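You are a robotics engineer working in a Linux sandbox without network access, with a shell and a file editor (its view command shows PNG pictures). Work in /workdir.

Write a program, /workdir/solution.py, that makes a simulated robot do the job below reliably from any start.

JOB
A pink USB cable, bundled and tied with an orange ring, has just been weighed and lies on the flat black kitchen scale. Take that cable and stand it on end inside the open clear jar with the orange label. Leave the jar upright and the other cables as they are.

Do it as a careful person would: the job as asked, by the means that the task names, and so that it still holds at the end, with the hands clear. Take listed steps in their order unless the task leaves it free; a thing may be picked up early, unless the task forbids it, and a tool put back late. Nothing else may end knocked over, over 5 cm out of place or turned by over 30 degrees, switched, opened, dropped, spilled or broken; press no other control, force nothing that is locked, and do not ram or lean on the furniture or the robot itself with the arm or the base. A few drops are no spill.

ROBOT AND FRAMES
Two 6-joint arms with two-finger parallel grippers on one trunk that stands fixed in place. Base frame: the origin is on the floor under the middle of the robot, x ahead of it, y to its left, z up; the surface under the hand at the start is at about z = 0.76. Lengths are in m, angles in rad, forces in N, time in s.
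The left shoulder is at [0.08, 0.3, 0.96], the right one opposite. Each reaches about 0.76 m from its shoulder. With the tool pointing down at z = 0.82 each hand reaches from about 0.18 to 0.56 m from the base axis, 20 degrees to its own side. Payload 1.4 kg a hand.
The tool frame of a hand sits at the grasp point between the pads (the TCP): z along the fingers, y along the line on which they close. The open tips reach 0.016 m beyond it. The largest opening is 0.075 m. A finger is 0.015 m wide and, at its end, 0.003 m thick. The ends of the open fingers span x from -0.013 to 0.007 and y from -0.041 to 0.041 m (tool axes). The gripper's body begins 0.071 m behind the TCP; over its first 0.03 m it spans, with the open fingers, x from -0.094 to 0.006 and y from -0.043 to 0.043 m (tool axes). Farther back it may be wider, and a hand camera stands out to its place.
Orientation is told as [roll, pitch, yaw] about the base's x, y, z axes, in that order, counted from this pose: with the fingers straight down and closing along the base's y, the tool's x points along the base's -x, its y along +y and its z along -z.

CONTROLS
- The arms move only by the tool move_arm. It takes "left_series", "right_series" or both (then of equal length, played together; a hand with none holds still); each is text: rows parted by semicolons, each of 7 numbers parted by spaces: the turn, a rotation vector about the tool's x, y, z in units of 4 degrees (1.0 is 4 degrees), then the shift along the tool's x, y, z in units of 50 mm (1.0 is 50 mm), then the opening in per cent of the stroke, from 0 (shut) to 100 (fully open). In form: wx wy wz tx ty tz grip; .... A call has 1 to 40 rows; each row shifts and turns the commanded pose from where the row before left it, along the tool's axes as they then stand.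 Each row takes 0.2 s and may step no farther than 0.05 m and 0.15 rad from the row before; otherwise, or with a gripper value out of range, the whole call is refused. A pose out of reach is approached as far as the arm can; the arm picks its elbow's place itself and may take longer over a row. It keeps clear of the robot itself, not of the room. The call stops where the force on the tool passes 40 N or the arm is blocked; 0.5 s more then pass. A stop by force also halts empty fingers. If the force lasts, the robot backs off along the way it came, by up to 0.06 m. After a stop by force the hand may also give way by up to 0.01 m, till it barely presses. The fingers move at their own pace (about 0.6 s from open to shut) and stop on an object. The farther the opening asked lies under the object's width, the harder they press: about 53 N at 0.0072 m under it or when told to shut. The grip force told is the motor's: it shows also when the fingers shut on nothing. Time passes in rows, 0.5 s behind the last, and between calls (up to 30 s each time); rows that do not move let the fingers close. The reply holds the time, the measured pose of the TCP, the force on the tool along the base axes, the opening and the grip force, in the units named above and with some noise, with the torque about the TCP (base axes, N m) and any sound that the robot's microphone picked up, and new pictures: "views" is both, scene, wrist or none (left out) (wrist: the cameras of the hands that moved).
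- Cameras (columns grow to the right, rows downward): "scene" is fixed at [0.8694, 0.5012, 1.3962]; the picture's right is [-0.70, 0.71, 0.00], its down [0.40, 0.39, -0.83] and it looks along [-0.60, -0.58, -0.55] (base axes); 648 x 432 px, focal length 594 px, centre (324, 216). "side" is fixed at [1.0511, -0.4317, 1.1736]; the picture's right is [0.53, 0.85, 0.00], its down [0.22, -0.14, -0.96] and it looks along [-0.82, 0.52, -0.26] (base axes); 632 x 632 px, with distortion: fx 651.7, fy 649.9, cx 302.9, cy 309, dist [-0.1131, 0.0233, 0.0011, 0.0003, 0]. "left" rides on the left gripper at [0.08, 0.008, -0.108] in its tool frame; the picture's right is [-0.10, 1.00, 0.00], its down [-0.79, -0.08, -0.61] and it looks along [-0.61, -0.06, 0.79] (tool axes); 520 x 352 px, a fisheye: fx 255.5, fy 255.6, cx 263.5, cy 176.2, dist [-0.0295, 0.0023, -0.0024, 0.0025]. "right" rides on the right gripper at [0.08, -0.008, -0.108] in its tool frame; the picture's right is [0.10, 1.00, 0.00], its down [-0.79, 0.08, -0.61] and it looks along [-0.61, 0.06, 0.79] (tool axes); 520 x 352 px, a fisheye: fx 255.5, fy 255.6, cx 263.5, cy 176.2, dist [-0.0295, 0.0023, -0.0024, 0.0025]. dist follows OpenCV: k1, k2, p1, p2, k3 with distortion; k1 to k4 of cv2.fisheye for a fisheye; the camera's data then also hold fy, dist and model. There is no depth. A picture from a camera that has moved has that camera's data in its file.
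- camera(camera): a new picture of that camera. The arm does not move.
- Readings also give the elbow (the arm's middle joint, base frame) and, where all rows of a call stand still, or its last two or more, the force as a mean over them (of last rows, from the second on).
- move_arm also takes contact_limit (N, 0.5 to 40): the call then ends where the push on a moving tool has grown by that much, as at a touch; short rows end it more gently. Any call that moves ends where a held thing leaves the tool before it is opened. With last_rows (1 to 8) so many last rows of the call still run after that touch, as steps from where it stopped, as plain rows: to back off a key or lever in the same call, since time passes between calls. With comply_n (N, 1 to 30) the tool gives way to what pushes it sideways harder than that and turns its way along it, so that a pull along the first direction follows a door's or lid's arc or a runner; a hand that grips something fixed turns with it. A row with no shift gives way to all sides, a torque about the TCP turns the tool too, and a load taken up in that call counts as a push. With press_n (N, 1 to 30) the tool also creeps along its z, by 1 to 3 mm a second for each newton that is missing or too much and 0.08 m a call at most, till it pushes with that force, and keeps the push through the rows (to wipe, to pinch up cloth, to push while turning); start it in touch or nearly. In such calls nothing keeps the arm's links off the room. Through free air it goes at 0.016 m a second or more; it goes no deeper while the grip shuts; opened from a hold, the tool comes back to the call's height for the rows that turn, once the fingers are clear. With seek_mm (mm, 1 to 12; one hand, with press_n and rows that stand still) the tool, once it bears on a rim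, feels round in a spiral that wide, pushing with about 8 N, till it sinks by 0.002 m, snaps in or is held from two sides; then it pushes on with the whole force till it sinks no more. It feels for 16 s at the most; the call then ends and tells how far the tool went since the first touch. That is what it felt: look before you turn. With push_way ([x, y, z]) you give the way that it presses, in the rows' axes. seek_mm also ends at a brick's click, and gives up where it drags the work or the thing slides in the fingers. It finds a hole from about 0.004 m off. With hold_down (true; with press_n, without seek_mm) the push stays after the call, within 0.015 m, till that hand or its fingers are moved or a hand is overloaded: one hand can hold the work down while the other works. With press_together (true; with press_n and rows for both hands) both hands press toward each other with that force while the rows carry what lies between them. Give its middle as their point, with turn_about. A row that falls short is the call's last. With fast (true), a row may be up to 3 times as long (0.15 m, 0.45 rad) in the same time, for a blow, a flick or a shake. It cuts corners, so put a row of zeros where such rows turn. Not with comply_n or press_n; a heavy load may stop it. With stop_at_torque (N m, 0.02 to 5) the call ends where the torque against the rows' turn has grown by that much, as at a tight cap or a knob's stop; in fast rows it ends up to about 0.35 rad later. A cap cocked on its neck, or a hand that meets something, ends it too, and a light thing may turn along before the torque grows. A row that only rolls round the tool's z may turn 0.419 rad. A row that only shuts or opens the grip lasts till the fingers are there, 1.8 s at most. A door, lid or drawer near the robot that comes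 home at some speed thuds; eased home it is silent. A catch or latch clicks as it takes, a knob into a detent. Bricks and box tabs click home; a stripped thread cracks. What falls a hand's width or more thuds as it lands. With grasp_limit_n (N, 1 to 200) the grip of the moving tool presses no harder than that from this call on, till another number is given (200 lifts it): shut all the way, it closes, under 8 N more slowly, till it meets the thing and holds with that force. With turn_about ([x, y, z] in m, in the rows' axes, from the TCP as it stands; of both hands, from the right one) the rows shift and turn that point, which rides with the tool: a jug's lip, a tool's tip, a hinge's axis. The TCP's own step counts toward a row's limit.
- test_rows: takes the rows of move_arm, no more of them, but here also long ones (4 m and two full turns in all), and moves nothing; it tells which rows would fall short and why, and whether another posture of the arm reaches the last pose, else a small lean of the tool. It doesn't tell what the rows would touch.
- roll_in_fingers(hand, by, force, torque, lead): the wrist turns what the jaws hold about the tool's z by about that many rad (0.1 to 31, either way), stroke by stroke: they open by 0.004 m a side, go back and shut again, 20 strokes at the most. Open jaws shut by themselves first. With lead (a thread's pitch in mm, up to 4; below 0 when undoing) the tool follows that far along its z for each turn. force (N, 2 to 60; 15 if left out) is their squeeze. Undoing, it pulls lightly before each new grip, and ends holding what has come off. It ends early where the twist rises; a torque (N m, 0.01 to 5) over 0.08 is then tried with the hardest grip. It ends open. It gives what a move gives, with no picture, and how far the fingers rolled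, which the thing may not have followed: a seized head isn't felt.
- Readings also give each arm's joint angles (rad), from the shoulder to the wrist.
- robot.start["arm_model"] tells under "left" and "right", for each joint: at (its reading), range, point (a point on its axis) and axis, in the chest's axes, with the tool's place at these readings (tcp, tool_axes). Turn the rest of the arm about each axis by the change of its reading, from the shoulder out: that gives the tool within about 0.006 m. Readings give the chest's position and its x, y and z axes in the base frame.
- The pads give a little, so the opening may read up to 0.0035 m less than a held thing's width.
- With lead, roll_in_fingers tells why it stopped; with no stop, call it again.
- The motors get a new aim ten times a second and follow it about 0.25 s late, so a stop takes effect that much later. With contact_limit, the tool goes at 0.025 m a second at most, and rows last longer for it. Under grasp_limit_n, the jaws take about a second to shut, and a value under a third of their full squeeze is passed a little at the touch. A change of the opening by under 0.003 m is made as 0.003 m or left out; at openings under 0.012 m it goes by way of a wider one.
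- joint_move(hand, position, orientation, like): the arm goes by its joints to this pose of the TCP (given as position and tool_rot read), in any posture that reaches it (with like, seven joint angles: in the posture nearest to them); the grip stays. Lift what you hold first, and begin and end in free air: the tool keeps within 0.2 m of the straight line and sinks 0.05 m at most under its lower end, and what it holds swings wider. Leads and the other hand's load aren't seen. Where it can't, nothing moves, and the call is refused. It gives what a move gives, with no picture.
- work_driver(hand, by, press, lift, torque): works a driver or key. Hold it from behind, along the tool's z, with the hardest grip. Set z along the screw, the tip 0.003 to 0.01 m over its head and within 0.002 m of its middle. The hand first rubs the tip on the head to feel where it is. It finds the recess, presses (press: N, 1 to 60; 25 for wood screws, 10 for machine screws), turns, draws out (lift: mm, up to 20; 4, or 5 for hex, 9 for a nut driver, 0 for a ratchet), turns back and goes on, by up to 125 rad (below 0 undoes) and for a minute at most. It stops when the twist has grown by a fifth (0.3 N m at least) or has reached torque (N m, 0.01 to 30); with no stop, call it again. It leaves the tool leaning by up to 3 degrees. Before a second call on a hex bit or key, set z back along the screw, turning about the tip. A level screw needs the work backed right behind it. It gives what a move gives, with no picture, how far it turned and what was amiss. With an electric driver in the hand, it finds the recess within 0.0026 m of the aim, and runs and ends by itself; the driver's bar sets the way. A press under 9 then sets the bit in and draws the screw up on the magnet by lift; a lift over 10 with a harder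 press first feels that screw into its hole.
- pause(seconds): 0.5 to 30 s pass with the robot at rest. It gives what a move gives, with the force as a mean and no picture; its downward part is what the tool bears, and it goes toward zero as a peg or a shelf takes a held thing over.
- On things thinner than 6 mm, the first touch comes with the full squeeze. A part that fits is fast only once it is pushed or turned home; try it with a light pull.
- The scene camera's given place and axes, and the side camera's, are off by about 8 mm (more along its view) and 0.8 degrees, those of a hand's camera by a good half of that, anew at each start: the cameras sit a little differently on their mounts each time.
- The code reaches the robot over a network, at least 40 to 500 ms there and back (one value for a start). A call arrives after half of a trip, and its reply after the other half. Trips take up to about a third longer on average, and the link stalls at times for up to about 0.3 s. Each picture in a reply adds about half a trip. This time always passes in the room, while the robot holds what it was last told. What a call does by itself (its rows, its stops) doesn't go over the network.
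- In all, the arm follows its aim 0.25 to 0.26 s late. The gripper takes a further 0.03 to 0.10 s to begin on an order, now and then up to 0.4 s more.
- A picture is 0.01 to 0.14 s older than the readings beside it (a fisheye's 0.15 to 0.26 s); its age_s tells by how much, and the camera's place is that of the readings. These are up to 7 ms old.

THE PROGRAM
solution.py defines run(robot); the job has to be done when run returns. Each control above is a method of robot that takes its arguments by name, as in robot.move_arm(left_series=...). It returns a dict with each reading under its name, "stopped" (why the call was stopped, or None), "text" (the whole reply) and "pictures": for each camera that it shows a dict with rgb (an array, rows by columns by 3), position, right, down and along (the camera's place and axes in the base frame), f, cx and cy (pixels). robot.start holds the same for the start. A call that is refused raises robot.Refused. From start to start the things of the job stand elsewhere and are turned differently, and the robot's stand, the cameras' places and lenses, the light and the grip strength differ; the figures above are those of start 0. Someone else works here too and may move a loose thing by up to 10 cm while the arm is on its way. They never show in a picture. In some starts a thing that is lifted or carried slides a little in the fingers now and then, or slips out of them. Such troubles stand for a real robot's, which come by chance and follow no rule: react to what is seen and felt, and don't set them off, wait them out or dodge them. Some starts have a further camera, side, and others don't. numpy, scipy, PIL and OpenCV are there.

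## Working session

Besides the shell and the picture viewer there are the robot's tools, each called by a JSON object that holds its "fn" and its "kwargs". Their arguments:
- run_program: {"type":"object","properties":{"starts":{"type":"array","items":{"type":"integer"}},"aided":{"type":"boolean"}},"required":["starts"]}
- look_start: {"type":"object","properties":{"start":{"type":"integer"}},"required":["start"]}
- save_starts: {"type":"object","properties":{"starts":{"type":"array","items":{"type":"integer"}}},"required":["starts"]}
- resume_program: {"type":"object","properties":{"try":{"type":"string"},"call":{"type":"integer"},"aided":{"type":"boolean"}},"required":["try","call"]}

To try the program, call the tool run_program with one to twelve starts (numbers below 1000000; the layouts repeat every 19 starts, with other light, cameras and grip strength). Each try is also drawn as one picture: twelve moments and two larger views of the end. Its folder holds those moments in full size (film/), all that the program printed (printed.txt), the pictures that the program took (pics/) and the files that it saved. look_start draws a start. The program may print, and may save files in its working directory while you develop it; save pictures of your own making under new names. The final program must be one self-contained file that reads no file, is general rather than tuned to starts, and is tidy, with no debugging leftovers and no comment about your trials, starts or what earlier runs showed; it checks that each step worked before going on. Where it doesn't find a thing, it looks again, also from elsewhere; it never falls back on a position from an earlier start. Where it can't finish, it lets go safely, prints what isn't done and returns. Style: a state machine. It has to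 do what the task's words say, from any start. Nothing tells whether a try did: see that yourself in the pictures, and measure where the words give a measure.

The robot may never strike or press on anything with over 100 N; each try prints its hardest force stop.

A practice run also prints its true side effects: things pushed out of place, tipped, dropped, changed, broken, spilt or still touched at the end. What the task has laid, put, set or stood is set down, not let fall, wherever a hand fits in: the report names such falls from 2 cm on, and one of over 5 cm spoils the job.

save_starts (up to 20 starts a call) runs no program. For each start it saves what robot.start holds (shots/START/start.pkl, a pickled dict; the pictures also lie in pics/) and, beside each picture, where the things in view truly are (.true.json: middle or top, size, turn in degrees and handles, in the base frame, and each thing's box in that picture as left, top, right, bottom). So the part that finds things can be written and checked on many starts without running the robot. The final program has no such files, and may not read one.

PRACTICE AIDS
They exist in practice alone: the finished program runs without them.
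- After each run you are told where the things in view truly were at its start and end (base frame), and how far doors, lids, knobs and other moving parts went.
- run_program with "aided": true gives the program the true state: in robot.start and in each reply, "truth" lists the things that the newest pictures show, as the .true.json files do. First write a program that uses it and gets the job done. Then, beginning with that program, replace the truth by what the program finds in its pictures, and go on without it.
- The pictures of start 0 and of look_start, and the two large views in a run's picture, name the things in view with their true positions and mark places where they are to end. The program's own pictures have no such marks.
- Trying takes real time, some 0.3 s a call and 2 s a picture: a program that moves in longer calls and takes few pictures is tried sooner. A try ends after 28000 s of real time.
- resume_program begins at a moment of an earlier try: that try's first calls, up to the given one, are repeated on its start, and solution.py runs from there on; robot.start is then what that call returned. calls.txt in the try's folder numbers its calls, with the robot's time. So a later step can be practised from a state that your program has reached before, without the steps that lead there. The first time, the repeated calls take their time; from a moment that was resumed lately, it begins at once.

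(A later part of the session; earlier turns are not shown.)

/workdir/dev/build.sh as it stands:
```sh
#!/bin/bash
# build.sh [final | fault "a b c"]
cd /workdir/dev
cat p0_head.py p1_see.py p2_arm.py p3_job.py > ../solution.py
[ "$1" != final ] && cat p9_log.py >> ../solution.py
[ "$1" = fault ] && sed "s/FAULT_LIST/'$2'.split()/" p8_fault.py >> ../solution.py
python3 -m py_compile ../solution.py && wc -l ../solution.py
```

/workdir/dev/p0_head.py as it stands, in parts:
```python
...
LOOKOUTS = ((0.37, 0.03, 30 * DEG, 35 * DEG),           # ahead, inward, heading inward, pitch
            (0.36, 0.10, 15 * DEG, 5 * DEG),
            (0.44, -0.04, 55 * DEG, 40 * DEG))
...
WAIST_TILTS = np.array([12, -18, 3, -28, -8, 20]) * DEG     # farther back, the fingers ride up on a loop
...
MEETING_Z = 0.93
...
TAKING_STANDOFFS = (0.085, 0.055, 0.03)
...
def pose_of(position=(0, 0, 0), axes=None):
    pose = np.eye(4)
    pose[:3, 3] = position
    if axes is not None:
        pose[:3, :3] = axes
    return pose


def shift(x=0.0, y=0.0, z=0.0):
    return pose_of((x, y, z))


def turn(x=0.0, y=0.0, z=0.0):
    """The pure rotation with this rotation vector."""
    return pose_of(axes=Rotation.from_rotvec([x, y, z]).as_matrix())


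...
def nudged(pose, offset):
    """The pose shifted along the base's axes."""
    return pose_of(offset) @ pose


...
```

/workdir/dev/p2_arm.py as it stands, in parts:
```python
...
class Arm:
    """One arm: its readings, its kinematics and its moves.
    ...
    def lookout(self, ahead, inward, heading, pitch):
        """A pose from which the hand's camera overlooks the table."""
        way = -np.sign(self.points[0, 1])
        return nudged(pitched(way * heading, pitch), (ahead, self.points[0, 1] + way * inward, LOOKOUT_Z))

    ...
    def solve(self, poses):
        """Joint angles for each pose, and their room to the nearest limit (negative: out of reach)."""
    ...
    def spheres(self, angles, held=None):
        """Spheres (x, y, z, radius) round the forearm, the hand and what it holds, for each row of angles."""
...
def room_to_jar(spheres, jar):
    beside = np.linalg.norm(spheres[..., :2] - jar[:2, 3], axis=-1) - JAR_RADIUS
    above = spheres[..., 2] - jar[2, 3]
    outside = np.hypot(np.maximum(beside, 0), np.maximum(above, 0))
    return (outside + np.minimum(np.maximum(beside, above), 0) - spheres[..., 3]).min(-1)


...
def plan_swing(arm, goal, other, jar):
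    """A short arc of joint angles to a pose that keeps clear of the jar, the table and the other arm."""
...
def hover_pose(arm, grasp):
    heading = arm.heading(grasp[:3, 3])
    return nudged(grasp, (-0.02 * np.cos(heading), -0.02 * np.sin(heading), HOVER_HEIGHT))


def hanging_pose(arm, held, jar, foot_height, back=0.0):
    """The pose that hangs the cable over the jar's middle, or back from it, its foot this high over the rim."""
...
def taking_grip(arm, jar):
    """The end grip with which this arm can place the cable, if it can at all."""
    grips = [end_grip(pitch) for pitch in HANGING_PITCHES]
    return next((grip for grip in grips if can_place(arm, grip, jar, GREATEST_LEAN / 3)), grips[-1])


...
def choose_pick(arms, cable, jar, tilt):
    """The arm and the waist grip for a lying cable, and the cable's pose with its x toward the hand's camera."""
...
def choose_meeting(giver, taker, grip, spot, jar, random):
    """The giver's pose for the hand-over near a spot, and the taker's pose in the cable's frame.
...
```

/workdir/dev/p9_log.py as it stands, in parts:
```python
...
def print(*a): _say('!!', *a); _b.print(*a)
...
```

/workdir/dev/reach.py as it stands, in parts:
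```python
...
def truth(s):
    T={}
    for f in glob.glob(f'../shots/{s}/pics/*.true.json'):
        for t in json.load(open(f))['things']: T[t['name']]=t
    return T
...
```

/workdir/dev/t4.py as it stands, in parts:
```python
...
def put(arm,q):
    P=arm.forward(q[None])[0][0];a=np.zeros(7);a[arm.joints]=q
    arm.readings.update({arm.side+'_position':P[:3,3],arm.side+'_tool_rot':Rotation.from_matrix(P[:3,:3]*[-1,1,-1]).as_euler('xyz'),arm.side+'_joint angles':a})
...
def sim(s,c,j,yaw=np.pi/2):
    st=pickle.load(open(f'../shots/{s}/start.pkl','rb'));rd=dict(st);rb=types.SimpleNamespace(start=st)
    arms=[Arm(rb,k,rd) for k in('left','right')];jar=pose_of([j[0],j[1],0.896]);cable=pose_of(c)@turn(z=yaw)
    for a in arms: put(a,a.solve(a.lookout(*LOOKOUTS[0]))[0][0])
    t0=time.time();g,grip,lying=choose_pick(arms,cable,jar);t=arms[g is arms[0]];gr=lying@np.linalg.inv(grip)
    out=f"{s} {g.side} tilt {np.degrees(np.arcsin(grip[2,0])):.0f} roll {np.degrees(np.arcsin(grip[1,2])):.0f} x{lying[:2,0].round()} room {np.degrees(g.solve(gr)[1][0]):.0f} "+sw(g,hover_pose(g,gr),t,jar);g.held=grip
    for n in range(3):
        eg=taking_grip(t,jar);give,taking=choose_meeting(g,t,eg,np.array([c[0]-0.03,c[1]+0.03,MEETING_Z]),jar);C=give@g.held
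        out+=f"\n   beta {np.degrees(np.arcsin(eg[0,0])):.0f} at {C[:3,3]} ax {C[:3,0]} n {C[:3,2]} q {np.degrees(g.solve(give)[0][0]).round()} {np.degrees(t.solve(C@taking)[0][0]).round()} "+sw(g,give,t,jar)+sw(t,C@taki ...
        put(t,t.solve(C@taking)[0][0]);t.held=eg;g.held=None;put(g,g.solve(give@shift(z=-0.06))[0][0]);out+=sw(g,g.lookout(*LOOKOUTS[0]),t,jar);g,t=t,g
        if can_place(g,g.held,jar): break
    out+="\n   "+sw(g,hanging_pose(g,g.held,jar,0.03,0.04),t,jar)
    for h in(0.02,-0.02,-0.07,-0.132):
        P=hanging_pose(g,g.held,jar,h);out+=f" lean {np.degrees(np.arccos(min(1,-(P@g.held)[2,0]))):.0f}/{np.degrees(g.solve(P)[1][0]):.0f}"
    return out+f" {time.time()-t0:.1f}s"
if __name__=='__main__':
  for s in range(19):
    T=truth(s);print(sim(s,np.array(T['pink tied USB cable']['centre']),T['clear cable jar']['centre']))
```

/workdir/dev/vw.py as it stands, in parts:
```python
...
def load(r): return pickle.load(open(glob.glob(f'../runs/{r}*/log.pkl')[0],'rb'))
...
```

```bash
cd /workdir/dev; cat > t10.py <<'E'
from t4 import *
from multiprocessing import Pool
rng=np.random.default_rng(1);A=rng.uniform(0,2*np.pi,200);D=rng.uniform(0.05,0.1,200);OFF=np.c_[D*np.cos(A),D*np.sin(A),0*A]
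def sw2(a,g,o,jar):
    p=plan_swing(a,g,o,jar);S=a.spheres(p,a.held);put(a,p[-1])
    R=np.array([room_to_jar(S,nudged(jar,d)) for d in OFF]);ok=R[:,0]>0
    return f" {100*((R.min(1)<0)&ok).mean():3.0f}/{100*((R.min(1)<0.01)&ok).mean():3.0f}"
def sim2(s):
    T=truth(s);c,j=np.array(T['pink tied USB cable']['centre']),T['clear cable jar']['centre']
    st=pickle.load(open(f'../shots/{s}/start.pkl','rb'));rd=dict(st);rb=types.SimpleNamespace(start=st);R=np.random.default_rng(0)
    arms=[Arm(rb,k,rd) for k in('left','right')];jar=pose_of([j[0],j[1],0.896]);cable=pose_of(c)@turn(z=np.pi/2)
    for a in arms: put(a,a.solve(a.lookout(*LOOKOUTS[0]))[0][0])
    g,grip,lying=choose_pick(arms,cable,jar,WAIST_TILTS[0]);t=arms[g is arms[0]];gr=lying@np.linalg.inv(grip)
    out=f"{s:2d} {g.side[0]} tilt {np.degrees(np.arcsin(grip[2,0])):3.0f} roll {np.degrees(np.arcsin(grip[1,2])):3.0f} reach"+sw2(g,hover_pose(g,gr),t,jar);g.held=grip
    eg=taking_grip(t,jar);give,taking=choose_meeting(g,t,eg,np.array([c[0]-0.03,0.7*c[1],MEETING_Z]),jar,R);C=give@g.held
    out+=f" meet {C[:3,3]} give"+sw2(g,give,t,jar)+' take'+sw2(t,C@taking@shift(z=-TAKING_STANDOFFS[0]),g,jar)
    put(t,t.solve(C@taking)[0][0]);t.held=eg;g.held=None;put(g,g.solve(give@shift(z=-0.06))[0][0]);out+=' away'+sw2(g,g.lookout(*LOOKOUTS[0]),t,jar);g,t=t,g
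    return out+" carry"+sw2(g,hanging_pose(g,g.held,jar,0.04,0.09),t,jar)
if __name__=='__main__':
    for o in Pool(2).map(sim2,range(19)): print(o)
E
python3 t10.py
```

```text
 0 r tilt  12 roll  -0 reach   0/  0 meet [ 0.497 -0.085  0.908] give   0/  0 take   0/  0 away   0/  0 carry   0/  0
 1 r tilt  12 roll  -0 reach   0/  0 meet [ 0.498 -0.11   0.923] give   1/  2 take   0/  0 away   0/  0 carry   0/  0
 2 r tilt  12 roll   5 reach   0/  0 meet [ 0.531 -0.072  0.905] give   0/  0 take   0/  0 away   0/  0 carry   0/  0
 3 r tilt   3 roll  -0 reach   0/  0 meet [ 0.44  -0.063  0.935] give   0/  0 take   0/  0 away   0/  0 carry   0/  0
 4 r tilt  12 roll  -0 reach   0/  0 meet [ 0.498 -0.11   0.923] give   0/  0 take   0/  0 away   0/  0 carry   0/  0
 5 r tilt  12 roll  -0 reach   0/  0 meet [ 0.482 -0.089  0.933] give   5/ 10 take   0/  0 away   0/  0 carry   0/  0
 6 r tilt  12 roll  -0 reach   0/  0 meet [ 0.483 -0.117  0.901] give   0/  0 take   0/  0 away   0/  0 carry   0/  0
 7 r tilt  12 roll  -0 reach   0/  0 meet [ 0.488 -0.112  0.934] give   4/  8 take   0/  0 away   0/  0 carry   0/  2
 8 r tilt  12 roll  -0 reach   0/  0 meet [ 0.483 -0.117  0.901] give   0/  0 take   0/  0 away   0/  0 carry   0/  0
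 9 r tilt  12 roll   5 reach   0/  0 meet [ 0.538 -0.141  0.927] give   4/  8 take   0/  0 away   0/  0 carry   0/  0
10 r tilt  12 roll   5 reach   0/  0 meet [ 0.537 -0.124  0.904] give   0/  0 take   0/  0 away   0/  0 carry   0/  0
11 r tilt  12 roll   5 reach   0/  0 meet [ 0.518 -0.076  0.92 ] give   0/  0 take   0/  0 away   0/  0 carry   0/  0
12 r tilt  12 roll  -0 reach   0/  0 meet [ 0.479 -0.118  0.908] give   0/  0 take   0/  0 away   0/  0 carry   0/  0
13 r tilt  12 roll  -0 reach   0/  0 meet [ 0.491 -0.06   0.912] give   0/  0 take   0/  0 away   0/  0 carry   0/  0
14 r tilt  12 roll   5 reach   0/  0 meet [ 0.53  -0.106  0.934] give   0/  0 take   0/  0 away   0/  0 carry   0/  0
15 r tilt  12 roll  -0 reach   0/  0 meet [ 0.498 -0.11   0.923] give   0/  0 take   0/  0 away   0/  0 carry   0/  0
16 r tilt  12 roll  -0 reach   0/  0 meet [ 0.498 -0.11   0.923] give   0/  0 take   0/  0 away   0/  0 carry   0/  0
17 r tilt  12 roll  -0 reach   0/  5 meet [ 0.436 -0.125  0.935] give   6/ 12 take   0/  0 away   0/  0 carry   0/  0
18 r tilt  12 roll  -5 reach   0/  0 meet [ 0.448 -0.076  0.928] give   0/  0 take   0/  0 away   0/  0 carry   0/  0
```

```bash
cd /workdir/dev; ./build.sh final; python3 - <<'E'
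import re,ast
s=open('/workdir/solution.py').read();t=ast.parse(s)
names=set()
for n in ast.walk(t):
    if isinstance(n,(ast.FunctionDef,ast.ClassDef)): names.add(n.name)
for n in t.body:
    if isinstance(n,ast.Assign): names|={x.id for x in n.targets}
print([n for n in names if len(re.findall(r'\b'+n+r'\b',s))<2 and n.upper() not in s])
print([n for n in names if n.isupper() and len(re.findall(r'\b'+n+r'\b',s))<2])
print(max(len(l) for l in s.splitlines()),[(i+1,len(l)) for i,l in enumerate(s.splitlines()) if len(l)>120])
E
python3 -m pyflakes ../solution.py; ./build.sh; python3 -c "
import random
random.seed(5);L=[2,11,9,10,14,7,17,3,18,16,1,0]
print([19*random.randrange(100,50000)+l for l in L])"
```

```text
1138 ../solution.py
['shows']
[]
127 [(293, 124), (408, 123), (783, 121), (968, 127)]
1200 ../solution.py
[777520, 319971, 925556, 448334, 861645, 923198, 813806, 661887, 38018, 581701, 312000, 809989]
python3.13: No module named pyflakes
```

```bash
cd /workdir/dev && ls -la && cat build.sh && wc -l p*.py && cat p0_head.py
```

```text
total 232
drwxr-xr-x 2 agent agent  4096 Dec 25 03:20 .
drwxr-xr-x 9 agent agent  4096 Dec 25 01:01 ..
-rw-r--r-- 1 agent agent  1906 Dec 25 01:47 an.py
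-rw-r--r-- 1 agent agent  2788 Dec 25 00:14 base.py
-rwxr-xr-x 1 agent agent   322 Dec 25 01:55 build.sh
-rw-r--r-- 1 agent agent  1783 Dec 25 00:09 cam.py
-rw-r--r-- 1 agent agent   951 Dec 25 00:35 col.py
-rw-r--r-- 1 agent agent  1276 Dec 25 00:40 col2.py
-rw-r--r-- 1 agent agent  1198 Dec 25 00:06 e1.py
-rw-r--r-- 1 agent agent  1721 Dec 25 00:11 e2.py
-rw-r--r-- 1 agent agent   956 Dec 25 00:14 e3.py
-rw-r--r-- 1 agent agent  2078 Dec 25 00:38 fitjar.py
-rw-r--r-- 1 agent agent  2583 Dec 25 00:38 fitjar2.py
-rw-r--r-- 1 agent agent   755 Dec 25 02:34 g1.py
-rw-r--r-- 1 agent agent  1107 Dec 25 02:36 g2.py
-rw-r--r-- 1 agent agent   954 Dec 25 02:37 g3.py
-rw-r--r-- 1 agent agent   736 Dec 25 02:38 g4.py
-rw-r--r-- 1 agent agent  1397 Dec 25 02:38 g5.py
-rw-r--r-- 1 agent agent  1184 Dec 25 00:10 hand.py
-rw-r--r-- 1 agent agent  1876 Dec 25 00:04 kin.py
-rw-r--r-- 1 agent agent   831 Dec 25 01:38 ln.py
-rwxr-xr-x 1 agent agent    75 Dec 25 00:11 mk.sh
-rw-r--r-- 1 agent agent   764 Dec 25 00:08 mont.py
-rw-r--r-- 1 agent agent   940 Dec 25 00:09 o1.py
-rw-r--r-- 1 agent agent   690 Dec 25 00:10 o2.py
-rw-r--r-- 1 agent agent  5848 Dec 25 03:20 p0_head.py
-rw-r--r-- 1 agent agent 14821 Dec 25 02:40 p1_see.py
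-rw-r--r-- 1 agent agent 18027 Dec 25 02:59 p2_arm.py
-rw-r--r-- 1 agent agent 15334 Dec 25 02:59 p3_job.py
-rw-r--r-- 1 agent agent  2926 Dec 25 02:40 p8_fault.py
-rw-r--r-- 1 agent agent  3370 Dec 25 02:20 p9_log.py
-rw-r--r-- 1 agent agent   956 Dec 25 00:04 reach.py
-rw-r--r-- 1 agent agent   414 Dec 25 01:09 rs.py
-rw-r--r-- 1 agent agent   563 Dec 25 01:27 sd.py
-rw-r--r-- 1 agent agent   444 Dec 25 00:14 show.py
-rwxr-xr-x 1 agent agent   268 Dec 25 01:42 sm.sh
-rw-r--r-- 1 agent agent  1208 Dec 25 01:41 t1.py
-rw-r--r-- 1 agent agent  1655 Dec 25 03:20 t10.py
-rw-r--r-- 1 agent agent  2080 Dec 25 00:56 t2.py
-rw-r--r-- 1 agent agent   834 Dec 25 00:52 t3.py
-rw-r--r-- 1 agent agent  2393 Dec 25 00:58 t4.py
-rw-r--r-- 1 agent agent   831 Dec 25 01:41 t5.py
-rw-r--r-- 1 agent agent   612 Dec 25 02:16 t6.py
-rw-r--r-- 1 agent agent   419 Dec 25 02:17 t7.py
-rw-r--r-- 1 agent agent  1247 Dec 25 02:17 t8.py
-rw-r--r-- 1 agent agent   856 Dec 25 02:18 t9.py
-rw-r--r-- 1 agent agent  1928 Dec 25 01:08 vw.py
#!/bin/bash
# build.sh [final | fault "a b c"]
cd /workdir/dev
cat p0_head.py p1_see.py p2_arm.py p3_job.py > ../solution.py
[ "$1" != final ] && cat p9_log.py >> ../solution.py
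[ "$1" = fault ] && sed "s/FAULT_LIST/'$2'.split()/" p8_fault.py >> ../solution.py
python3 -m py_compile ../solution.py && wc -l ../solution.py
  150 p0_head.py
  286 p1_see.py
  352 p2_arm.py
  350 p3_job.py
   56 p8_fault.py
   62 p9_log.py
 1256 total
"""Stand the tied pink USB cable on end inside the clear jar.

The jar is deeper than the cable is long, so the cable has to hang from the
finger tips.  One hand lifts it by its tied waist, the other takes it over by
one end, and lowers it to the jar's floor, guided by its own camera.

Poses are 4 x 4 matrices in the base frame; lengths are in m, angles in rad.
A cable's pose has its origin in the ring, x along the bundle and z across its
flat faces.  A jar's pose has its origin in the middle of the mouth, z upward.
"""
from collections import namedtuple
from enum import Enum, auto
from functools import cached_property

import cv2
import numpy as np
from scipy.optimize import least_squares
from scipy.spatial.transform import Rotation

DEG = np.pi / 180
UP = np.array([0.0, 0.0, 1.0])

TABLE_Z = 0.76
SCALE_Z = TABLE_Z + 0.018
WORK_MIDDLE = np.array([0.5, 0.0])                      # of the part of the table that the hands reach
WORK_SPAN = np.array([0.22, 0.46])

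CABLE_LENGTH = 0.117
CABLE_BREADTH = 0.034
CABLE_THICKNESS = 0.013

JAR_RADIUS = 0.052
JAR_HEIGHT = 0.136
JAR_DEPTH = 0.132
JAR_NECK = ((0.049, 0.0), (0.051, -0.019))              # bright circles: radius, height
JAR_FLOOR = ((0.027, -0.132), (0.042, -0.132))
JAR_LABEL = (-0.065, -0.100)                            # heights within the label

FULL_OPENING = 0.075
EMPTY_GAP = 0.004
TIP_LENGTH = 0.016                                      # from the TCP to the finger tips
PAD_MIDDLE = -0.004                                     # along the tool's x
CAMERA_WAY = np.array([-0.61, 0.0, 0.79])               # in the tool frame
HAND_SPHERES = np.array([                               # x, y, z in the tool frame, radius
    [-0.003, -0.012, 0.0, 0.018], [-0.003, 0.012, 0.0, 0.018],
    [-0.02, -0.02, -0.035, 0.027], [-0.02, 0.02, -0.035, 0.027],
    [-0.02, -0.025, -0.075, 0.03], [-0.02, 0.025, -0.075, 0.03],
    [-0.068, -0.02, -0.078, 0.028], [-0.068, 0.02, -0.078, 0.028],
    [-0.043, 0.0, -0.12, 0.04], [-0.043, 0.0, -0.167, 0.05],
    [0.03, 0.0, -0.115, 0.015], [0.08, 0.0, -0.108, 0.022]])
FOREARM_SPHERES = 6
HAND_BODY = slice(FOREARM_SPHERES + 2, FOREARM_SPHERES + len(HAND_SPHERES))     # among an arm's spheres
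LEAST_ELBOW_BEND = 24 * DEG                             # a straighter arm is hard to steer
JOINT_ROOM = 6 * DEG
SWING_ROOM = 0.035
CREEP_PER_ROW = 0.0035

LOOKOUT_Z = 1.04
LOOKOUTS = ((0.37, 0.03, 30 * DEG, 35 * DEG),           # ahead, inward, heading inward, pitch
            (0.36, 0.10, 15 * DEG, 5 * DEG),
            (0.44, -0.04, 55 * DEG, 40 * DEG))
HOVER_HEIGHT = 0.075
WAIST_TILTS = np.array([12, -18, 3, -28, -8, 20]) * DEG     # farther back, the fingers ride up on a loop
WAIST_ROLLS = np.array([0, -5, 5, -10, 10, -15, 15]) * DEG
WAIST_GAP = (0.009, 0.03)                               # least and greatest, for a sound grip
FLAT_GAP = (0.005, 0.019)
ON_EDGE_GAP = 0.016                                     # a waist this thin is pinched by its flat faces
MEETING_Z = 0.93
MEETING_LEEWAY = np.array([0.05, 0.15, 0.08])
TAKING_STANDOFFS = (0.085, 0.055, 0.03)
TAKING_SLACKS = ((0.013, 4 * DEG), (0.006, 2 * DEG), (0.004, 2 * DEG))
HOLDING_SLACKS = ((0.005, 8 * DEG), (0.012, 15 * DEG))
END_GRIP_DEPTH = 0.02                                   # from the cable's end to the TCP
LEAST_FREE_LENGTH = 0.078                               # from the TCP to the cable's foot
HANGING_PITCHES = np.array([25, 35, 45]) * DEG          # at the first, the fingers' wedge is upright
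HANGING_PITCH_RANGE = (15 * DEG, 45 * DEG)
HANGING_OFFSETS = (-0.011, 0.015)                       # of the TCP at these pitches, with the wedge centred
GREATEST_LEAN = 12 * DEG
JAR_STANDOFFS = (0.09, 0.16, 0.02)                      # for the carrying hand's first look

CABLE_SCORE = 0.65                                      # least scores that count as a find
JAR_SCORE = 0.25
STANDING_SHARE = 0.33

MOST_SETBACKS = 10
SETBACKS_PER_GRIP = 4                                   # then the cable is put down and taken anew
MOST_STEPS = 90


# ---------------------------------------------------------------- geometry

def unit(v):
    return v / np.linalg.norm(v, axis=-1, keepdims=True)


def ramp(x, low, high):
    return np.clip((x - low) / (high - low), 0.0, 1.0)


def pose_of(position=(0, 0, 0), axes=None):
    pose = np.eye(4)
    pose[:3, 3] = position
    if axes is not None:
        pose[:3, :3] = axes
    return pose


def shift(x=0.0, y=0.0, z=0.0):
    return pose_of((x, y, z))


def turn(x=0.0, y=0.0, z=0.0):
    """The pure rotation with this rotation vector."""
    return pose_of(axes=Rotation.from_rotvec([x, y, z]).as_matrix())


def frame(origin, x, z):
    """The pose with this x axis and a z axis as near to the given one as may be."""
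    x = unit(np.asarray(x, float))
    y = unit(np.cross(z, x))
    return pose_of(origin, np.column_stack([x, y, np.cross(x, y)]))


def carry(pose, points):
    """Points given in a pose's axes (or in each of several poses'), in the base frame."""
    return np.asarray(points) @ np.swapaxes(pose[..., :3, :3], -1, -2) + pose[..., None, :3, 3]


def rotation_between(start, end):
    return Rotation.from_matrix(end[..., :3, :3] @ np.swapaxes(start[..., :3, :3], -1, -2)).as_rotvec()


def nudged(pose, offset):
    """The pose shifted along the base's axes."""
    return pose_of(offset) @ pose


def pivoted(pose, pivot, rotation):
    """The pose turned about a point by a rotation vector, both in the base frame."""
    return pose_of(pivot) @ turn(*rotation) @ pose_of(-pivot) @ pose


def circle(radius, height, count):
    angle = np.linspace(0, 2 * np.pi, count, endpoint=False)
    return np.column_stack([radius * np.cos(angle), radius * np.sin(angle), np.full(count, height)])


def grid(*ranges):
    return np.stack(np.meshgrid(*ranges, indexing="ij"), -1).reshape(-1, len(ranges))
```

```bash
cd /workdir/dev && cat p1_see.py
```

```text
# ---------------------------------------------------------------- pictures

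class View:
    """One picture, with its camera's model and its colour maps."""

    def __init__(self, picture):
        self.rgb = np.asarray(picture["rgb"], np.float32)
        self.position = np.array(picture["position"], float)
        axes = np.column_stack([picture["right"], picture["down"], picture["along"]])
        self.axes = Rotation.from_matrix(axes).as_matrix()
        self.focal = np.array([picture["f"], picture.get("fy", picture["f"])])
        self.centre = np.array([picture["cx"], picture["cy"]])
        self.fisheye = picture.get("model") == "fisheye"
        self.dist = np.zeros(5)
        for index, value in enumerate(picture.get("dist", ())):
            self.dist[index] = value

    def project(self, points):
        x, y, z = np.moveaxis((points - self.position) @ self.axes, -1, 0)
        if self.fisheye:
            radius = np.hypot(x, y) + 1e-12
            angle = np.minimum(np.arctan2(radius, z), 1.4)
            gain = angle * np.polyval([*self.dist[3::-1], 1], angle ** 2) / radius
            x, y = x * gain, y * gain
        else:
            k1, k2, p1, p2, k3 = self.dist
            x, y = x / np.maximum(z, 1e-3), y / np.maximum(z, 1e-3)
            r2 = np.minimum(x * x + y * y, 1.0)
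            gain = np.polyval([k3, k2, k1, 1], r2)
            x, y = x * gain + 2 * p1 * x * y + p2 * (r2 + 2 * x * x), y * gain + 2 * p2 * x * y + p1 * (r2 + 2 * y * y)
        return (np.stack([x, y], -1) * self.focal + self.centre).astype(np.float32)

    @staticmethod
    def sample(layer, pixels):
        """A map's values at these pixels; zero outside the picture."""
        flat = pixels.reshape(-1, 2).astype(np.float32)
        padded = np.vstack([flat, np.zeros((-len(flat) % 512, 2), np.float32)]).reshape(-1, 512, 2)
        return cv2.remap(layer, padded, None, cv2.INTER_LINEAR).ravel()[:len(flat)].reshape(pixels.shape[:-1])

    def at(self, layer, points):
        return self.sample(layer, self.project(points))

    def shows(self, points):
        return self.at(np.ones(self.rgb.shape[:2], np.float32), points) > 0.99

    @cached_property
    def tints(self):
        """Brightness, and red and blue against green with the picture's cast taken out."""
        smooth = cv2.GaussianBlur(self.rgb, (0, 0), 0.7)
        log = np.log(smooth + 12)
        red, blue = log[..., 0] - log[..., 1], log[..., 2] - log[..., 1]
        plain = (smooth.min(2) > 25) & (smooth.max(2) < 245)
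        if plain.any():
            red, blue = red - np.median(red[plain]), blue - np.median(blue[plain])
        return smooth[..., 0], red, blue

    @cached_property
    def pink(self):
        light, red, blue = self.tints
        grain = 3.5 / (light + 1)
        fringe = cv2.dilate(self.orange, np.ones((3, 3))) if self.fisheye else 0.0
        return (ramp(light, 28, 48) * ramp(red - grain, 0.0, 0.06) * ramp(red + blue - grain, 0.03, 0.12)
                * ramp(red - blue, -0.06, 0.0) * ramp(red - blue, 0.5, 0.3) * (1 - fringe))

    @cached_property
    def deep_pink(self):
        """Pink graded by its depth, so that faint reflections count little."""
        return self.pink * ramp(self.tints[1], 0.03, 0.18)

    @cached_property
    def cool_pink(self):
        """Pink with some blue in it, unlike the orange label's reflections."""
        return self.pink * ramp(self.tints[2], 0.0, 0.03)

    @cached_property
    def orange(self):
        light, red, blue = self.tints
        return ramp(light, 55, 90) * ramp(red, 0.2, 0.35) * ramp(red - blue, 0.28, 0.55)

    @cached_property
    def shine(self):
        """Whiteness, evened out so that a bright line stands out alike on any ground."""
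        return cv2.GaussianBlur(np.log(self.rgb.min(2) + 25), (0, 0), 0.7)


# ---------------------------------------------------------------- finding the cable

Bundle = namedtuple("Bundle", "score ring ends")


def bundle_end(view, half, breadth):
    """Where the pink stops along a pose's x axis, about half a cable's length from its origin."""
    alongs, acrosses = np.arange(0.03, 0.095, 0.0005), np.arange(-breadth / 2, breadth / 2, 0.0005)
    strip = view.at(view.deep_pink, carry(half, grid(alongs, acrosses, [0.0]))).reshape(len(alongs), -1)
    profile = cv2.blur(strip, (6, 1)).max(1)
    fall = np.correlate(profile, np.r_[np.full(8, 1 / 8), np.full(4, -1 / 4), np.zeros(4)], "same")
    likely = np.exp(-0.5 * ((alongs - CABLE_LENGTH / 2) / 0.011) ** 2)
    return carry(half, [[alongs[np.argmax((fall + 0.05) * likely)], 0, 0]])[0]


def match_bundle(view, plane, span, angles, breadth, cell, ring_shows=True):
    """Bundles seen on a plane, best first: pink, of the cable's length, with an orange ring.

    The ring is sought within span (along x and y) of the plane's origin, and
    the bundle at these angles to its x.  Ring and ends are points of the plane.
    A ring that does not show is taken to lie midway between the ends.
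    """
    border = int(0.085 / cell)
    xs, ys = (np.arange(-int(s / cell) - border, int(s / cell) + border + 1) * cell for s in span)
    cells = np.stack(np.meshgrid(xs, ys), -1)
    pixels = view.project(carry(plane, np.dstack([cells, np.zeros(cells.shape[:2])])))
    orange = view.sample(view.orange, pixels) * ring_shows
    disc = cv2.getStructuringElement(cv2.MORPH_ELLIPSE, (int(0.004 / cell) * 2 + 1,) * 2)
    body = cv2.morphologyEx(view.sample(view.pink, pixels), cv2.MORPH_CLOSE, disc)

    def along_across(offsets, angle):
        return offsets @ [np.cos(angle), np.sin(angle)], offsets @ [-np.sin(angle), np.cos(angle)]

    window = np.stack(np.meshgrid(*[np.arange(-border, border + 1) * cell] * 2), -1)
    shapes = []
    for angle in angles:
        along, across = np.abs(along_across(window, angle))
        half = np.interp(along, [0.008, 0.035], [0.007, breadth / 2])
        lobes = (along > (0.005 if ring_shows else 0.018)) & (along < 0.05) & (across < 0.7 * half)
        around = (along < 0.08) & (across < half + 0.016) & ((across > half + 0.006) | (along > 0.068))
        shapes.append(cv2.filter2D(body, -1, (lobes / lobes.sum() - around / around.sum()).astype(np.float32)))
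    shape = np.max(shapes, 0)
    spot = cv2.GaussianBlur(orange, (0, 0), 0.002 / cell) - 0.7 * cv2.GaussianBlur(orange, (0, 0), 0.008 / cell)
    score = shape * (0.55 + 0.45 * ramp(spot, 0.02, 0.35)) + 0.1 * spot * (shape > 0.2)
    score[(np.abs(cells) > span).any(-1)] = 0

    found = []
    while score.max() > (0.3 if ring_shows else 0.2) and len(found) < 4:
        peak = np.unravel_index(score.argmax(), score.shape)
        ring, angle = cells[peak], angles[np.argmax([s[peak] for s in shapes])]
        for _ in range(3):
            along, across = along_across(cells - ring, angle)
            inside = (np.abs(along) < 0.055) & (np.abs(across) < breadth / 2 + 0.006)
            weights = body[inside] + 1e-6
            middle = np.average(cells[inside], 0, weights)
            spread = np.cov(cells[inside].T, aweights=weights)
            angle += (np.arctan2(2 * spread[0, 1], spread[0, 0] - spread[1, 1]) / 2 - angle + np.pi / 2) % np.pi - np.pi / 2
            axis = np.array([np.cos(angle), np.sin(angle)])
            ring = middle + axis * ((ring - middle) @ axis)
        pose = plane @ shift(*ring) @ turn(z=angle)
        ends = np.array([bundle_end(view, half, breadth) for half in (pose @ turn(z=np.pi), pose)])
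        found.append(Bundle(float(score[peak]), pose[:3, 3] if ring_shows else ends.mean(0), ends))
        score[np.linalg.norm(cells - cells[peak], axis=-1) < 0.06] = 0
    return found


def lying_cables(view, middle, span, cell):
    """The cables that lie flat within span of a point, at about its height: poses and scores."""
    bundles = match_bundle(view, pose_of(middle), span, np.arange(0, 180, 10) * DEG, CABLE_BREADTH, cell)
    return [(frame(b.ring, b.ends[1] - b.ends[0], UP), b.score) for b in bundles if b.score > CABLE_SCORE]


def sight_cable(view, expected, slack, pivot=None, ring_shows=True):
    """The pose of a cable that is nearly where expected, seen from any side, or None.

    Its length in the picture tells its distance.  What the picture leaves open
    follows from slack: how far it may have shifted and turned.  A pivot is the
    point where fingers hold it; they hide its first end.
    """
    plane = frame(expected[:3, 3], expected[:3, 0], view.position - expected[:3, 3])
    section = plane[:3, 1:3].T @ expected[:3, 1:3] * [CABLE_BREADTH, CABLE_THICKNESS]
    breadth, depth = np.linalg.norm(section, axis=1)
    bundles = match_bundle(view, plane, (0.045, 0.045), np.arange(-24, 25, 4) * DEG, breadth, 0.001, ring_shows)
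    if not bundles:
        return None
    seen = unit(np.vstack([bundles[0].ring, bundles[0].ends]) - view.position)
    doubt = np.array([[0.12 * depth], [0.002 if pivot is None else 0.008], [0.002]])
    weights = np.linalg.norm(plane[:3, 3] - view.position) / doubt
    pivot = expected[:3, 3] if pivot is None else pivot
    ways, rounding = np.array([[-1.0], [1.0]]), 0.35 * depth

    def moved(change):
        return nudged(pivoted(expected, pivot, change[3:] * slack[1]), change[:3] * slack[0])

    def misfit(change):
        ring, axis = moved(change)[:3, [3, 0]].T
        loops = ring + ways * axis * (CABLE_LENGTH / 2 - rounding)
        rays = unit(loops - view.position)
        outline = loops + ways * rounding * unit(axis - rays * (rays @ axis)[:, None])
        marks = np.vstack([ring + 0.004 * plane[:3, 2], outline])
        errors = (unit(marks - view.position) - seen) * weights
        tempered = errors / (1 + (errors ** 2).sum(1, keepdims=True) / 9) ** 0.4
        return np.r_[tempered.ravel(), change]

    starts = np.zeros(6), np.r_[(bundles[0].ring - expected[:3, 3]) / slack[0], 0, 0, 0]
    fit = min((least_squares(misfit, start) for start in starts), key=lambda fit: fit.cost)
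    return moved(fit.x) if fit.cost < 15 else None


# ---------------------------------------------------------------- finding the jar

def jar_poses(parameters):
    """Poses from rows of: the middle of the mouth, and the lean about x and y."""
    poses = np.tile(np.eye(4), (len(parameters), 1, 1))
    poses[:, :3, 3] = parameters[:, :3]
    poses[:, :3, :3] = Rotation.from_rotvec(np.column_stack([parameters[:, 3:], np.zeros(len(parameters))])).as_matrix()
    return poses


def line_strength(view, poses, circles, width):
    """How well these circles of the jar fall on bright lines, for each pose: up to 1."""
    pixels = view.project(carry(poses[:, None], np.array([circle(*c, 48) for c in circles])))
    tangent = np.roll(pixels, 1, -2) - np.roll(pixels, -1, -2)
    normal = width * unit(tangent[..., ::-1] * [1, -1] + 1e-6)
    on, inner, outer = (view.sample(view.shine, pixels + k * normal) for k in (0, -1, 1))
    ridge = on - 0.5 * np.maximum(inner, outer) - 0.25 * (inner + outer)
    seen = np.minimum(inner, outer) > 3.0
    return (np.tanh(np.maximum(ridge, -0.05) / 0.15) * seen).mean((1, 2))


def label_share(view, poses):
    """The share of orange where the label would show, for each pose."""
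    band = np.vstack([circle(JAR_RADIUS * 0.95, height, 16) for height in JAR_LABEL])
    return view.at(view.orange, carry(poses, band)).mean(-1)


def fit_jar(view, start, spread, lean):
    """The pose near start (five parameters) that fits the picture best, and its score."""
    random = np.random.default_rng(0)
    ray = unit(start[:3] - view.position)
    distance = np.linalg.norm(start[:3] - view.position)
    width = np.clip(0.0025 * view.focal[0] / distance, 1.7, 4.0)
    covariance = np.diag([spread ** 2] * 3 + [lean ** 2] * 2)
    covariance[:3, :3] += np.outer(ray, ray) * (2 * spread) ** 2
    mean, best, best_score = start, start, -1.0
    for count in (700, 400, 300, 200, 150, 150, 100, 100):
        trials = np.vstack([best, random.multivariate_normal(mean, covariance, count)])
        poses = jar_poses(trials)
        scores = (line_strength(view, poses, JAR_NECK, width) + 0.2 * line_strength(view, poses, JAR_FLOOR, width)
                  - 0.01 * (trials[:, 3:] ** 2).sum(1) / (4 * DEG) ** 2)
        elite = trials[np.argsort(-scores)[:16]]
        best, best_score = elite[0], scores.max()
        mean = elite[:8].mean(0)
        covariance = 0.15 * covariance + (elite - mean).T @ (elite - mean) / len(elite)
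    return jar_poses(best[None])[0], float(best_score)


def find_jar(view, middle, span, by_label=False):
    """The jar's pose within span of a point, as this camera sees it, and its score; or None."""
    step = 0.005
    heights = np.arange(-0.024, 0.025, 0.008) if view.fisheye else np.zeros(1)
    places = middle + grid(*(np.arange(-s, s + step, step) for s in span), [0.0])
    ridges = cv2.dilate(ramp(view.shine - cv2.GaussianBlur(view.shine, (0, 0), 2.5), 0.0, 0.15), np.ones((2, 2)))
    ridges = cv2.GaussianBlur(ridges, (0, 0), 1.0)
    neck = np.vstack([circle(0.05, height, 24) for height in (0.0, -0.009, -0.019)])
    beside = np.vstack([circle(0.032, -0.009, 12), circle(0.068, -0.009, 12)])
    if by_label:
        places = places[label_share(view, jar_poses(np.pad(places, ((0, 0), (0, 2))))) > 0.02]
    if not len(places):
        return None
    places = (places[:, None] + heights[:, None] * UP).reshape(-1, 3)
    rough = np.concatenate([view.at(ridges, part[:, None] + neck).mean(1) - view.at(ridges, part[:, None] + beside).mean(1)
                            for part in np.array_split(places, len(places) // 4000 + 1)])
    fits = []
    for _ in range(3):
        place = places[rough.argmax()]
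        fits.append(fit_jar(view, np.r_[place, 0, 0], 0.005, (2.5 if view.fisheye else 0.5) * DEG))
        rough[np.linalg.norm(places - place, axis=1) < 0.015] = -1
    pose, score = max(fits, key=lambda fit: fit[1])
    return (pose, score) if score > JAR_SCORE else None


def standing_share(view, jar):
    """How much of the best line from the jar's floor up to its neck looks pink."""
    feet = np.vstack([circle(0.0, -JAR_DEPTH, 1), circle(0.015, -JAR_DEPTH, 6), circle(0.03, -JAR_DEPTH, 12)])
    tops = np.vstack([circle(0.0, -0.02, 1), circle(0.02, -0.02, 12), circle(0.04, -0.025, 30)])
    lines = np.linspace(feet[:, None], tops[None], 24)
    return view.at(view.cool_pink, carry(jar, lines)).mean(0).max()


def agreed(finds):
    """The pose on which several cameras' finds (pose and score) agree best, or None."""
    if not finds:
        return None
    places = np.array([pose[:3, 3] for pose, _ in finds])
    scores = np.array([score for _, score in finds])
    near = np.linalg.norm(places[:, None, :2] - places[:, :2], axis=-1) < 0.06
    best = np.argmax(near @ scores + 0.5 * scores)
    return pose_of(np.median(places[near[best]], 0), finds[best][0][:3, :3])
```

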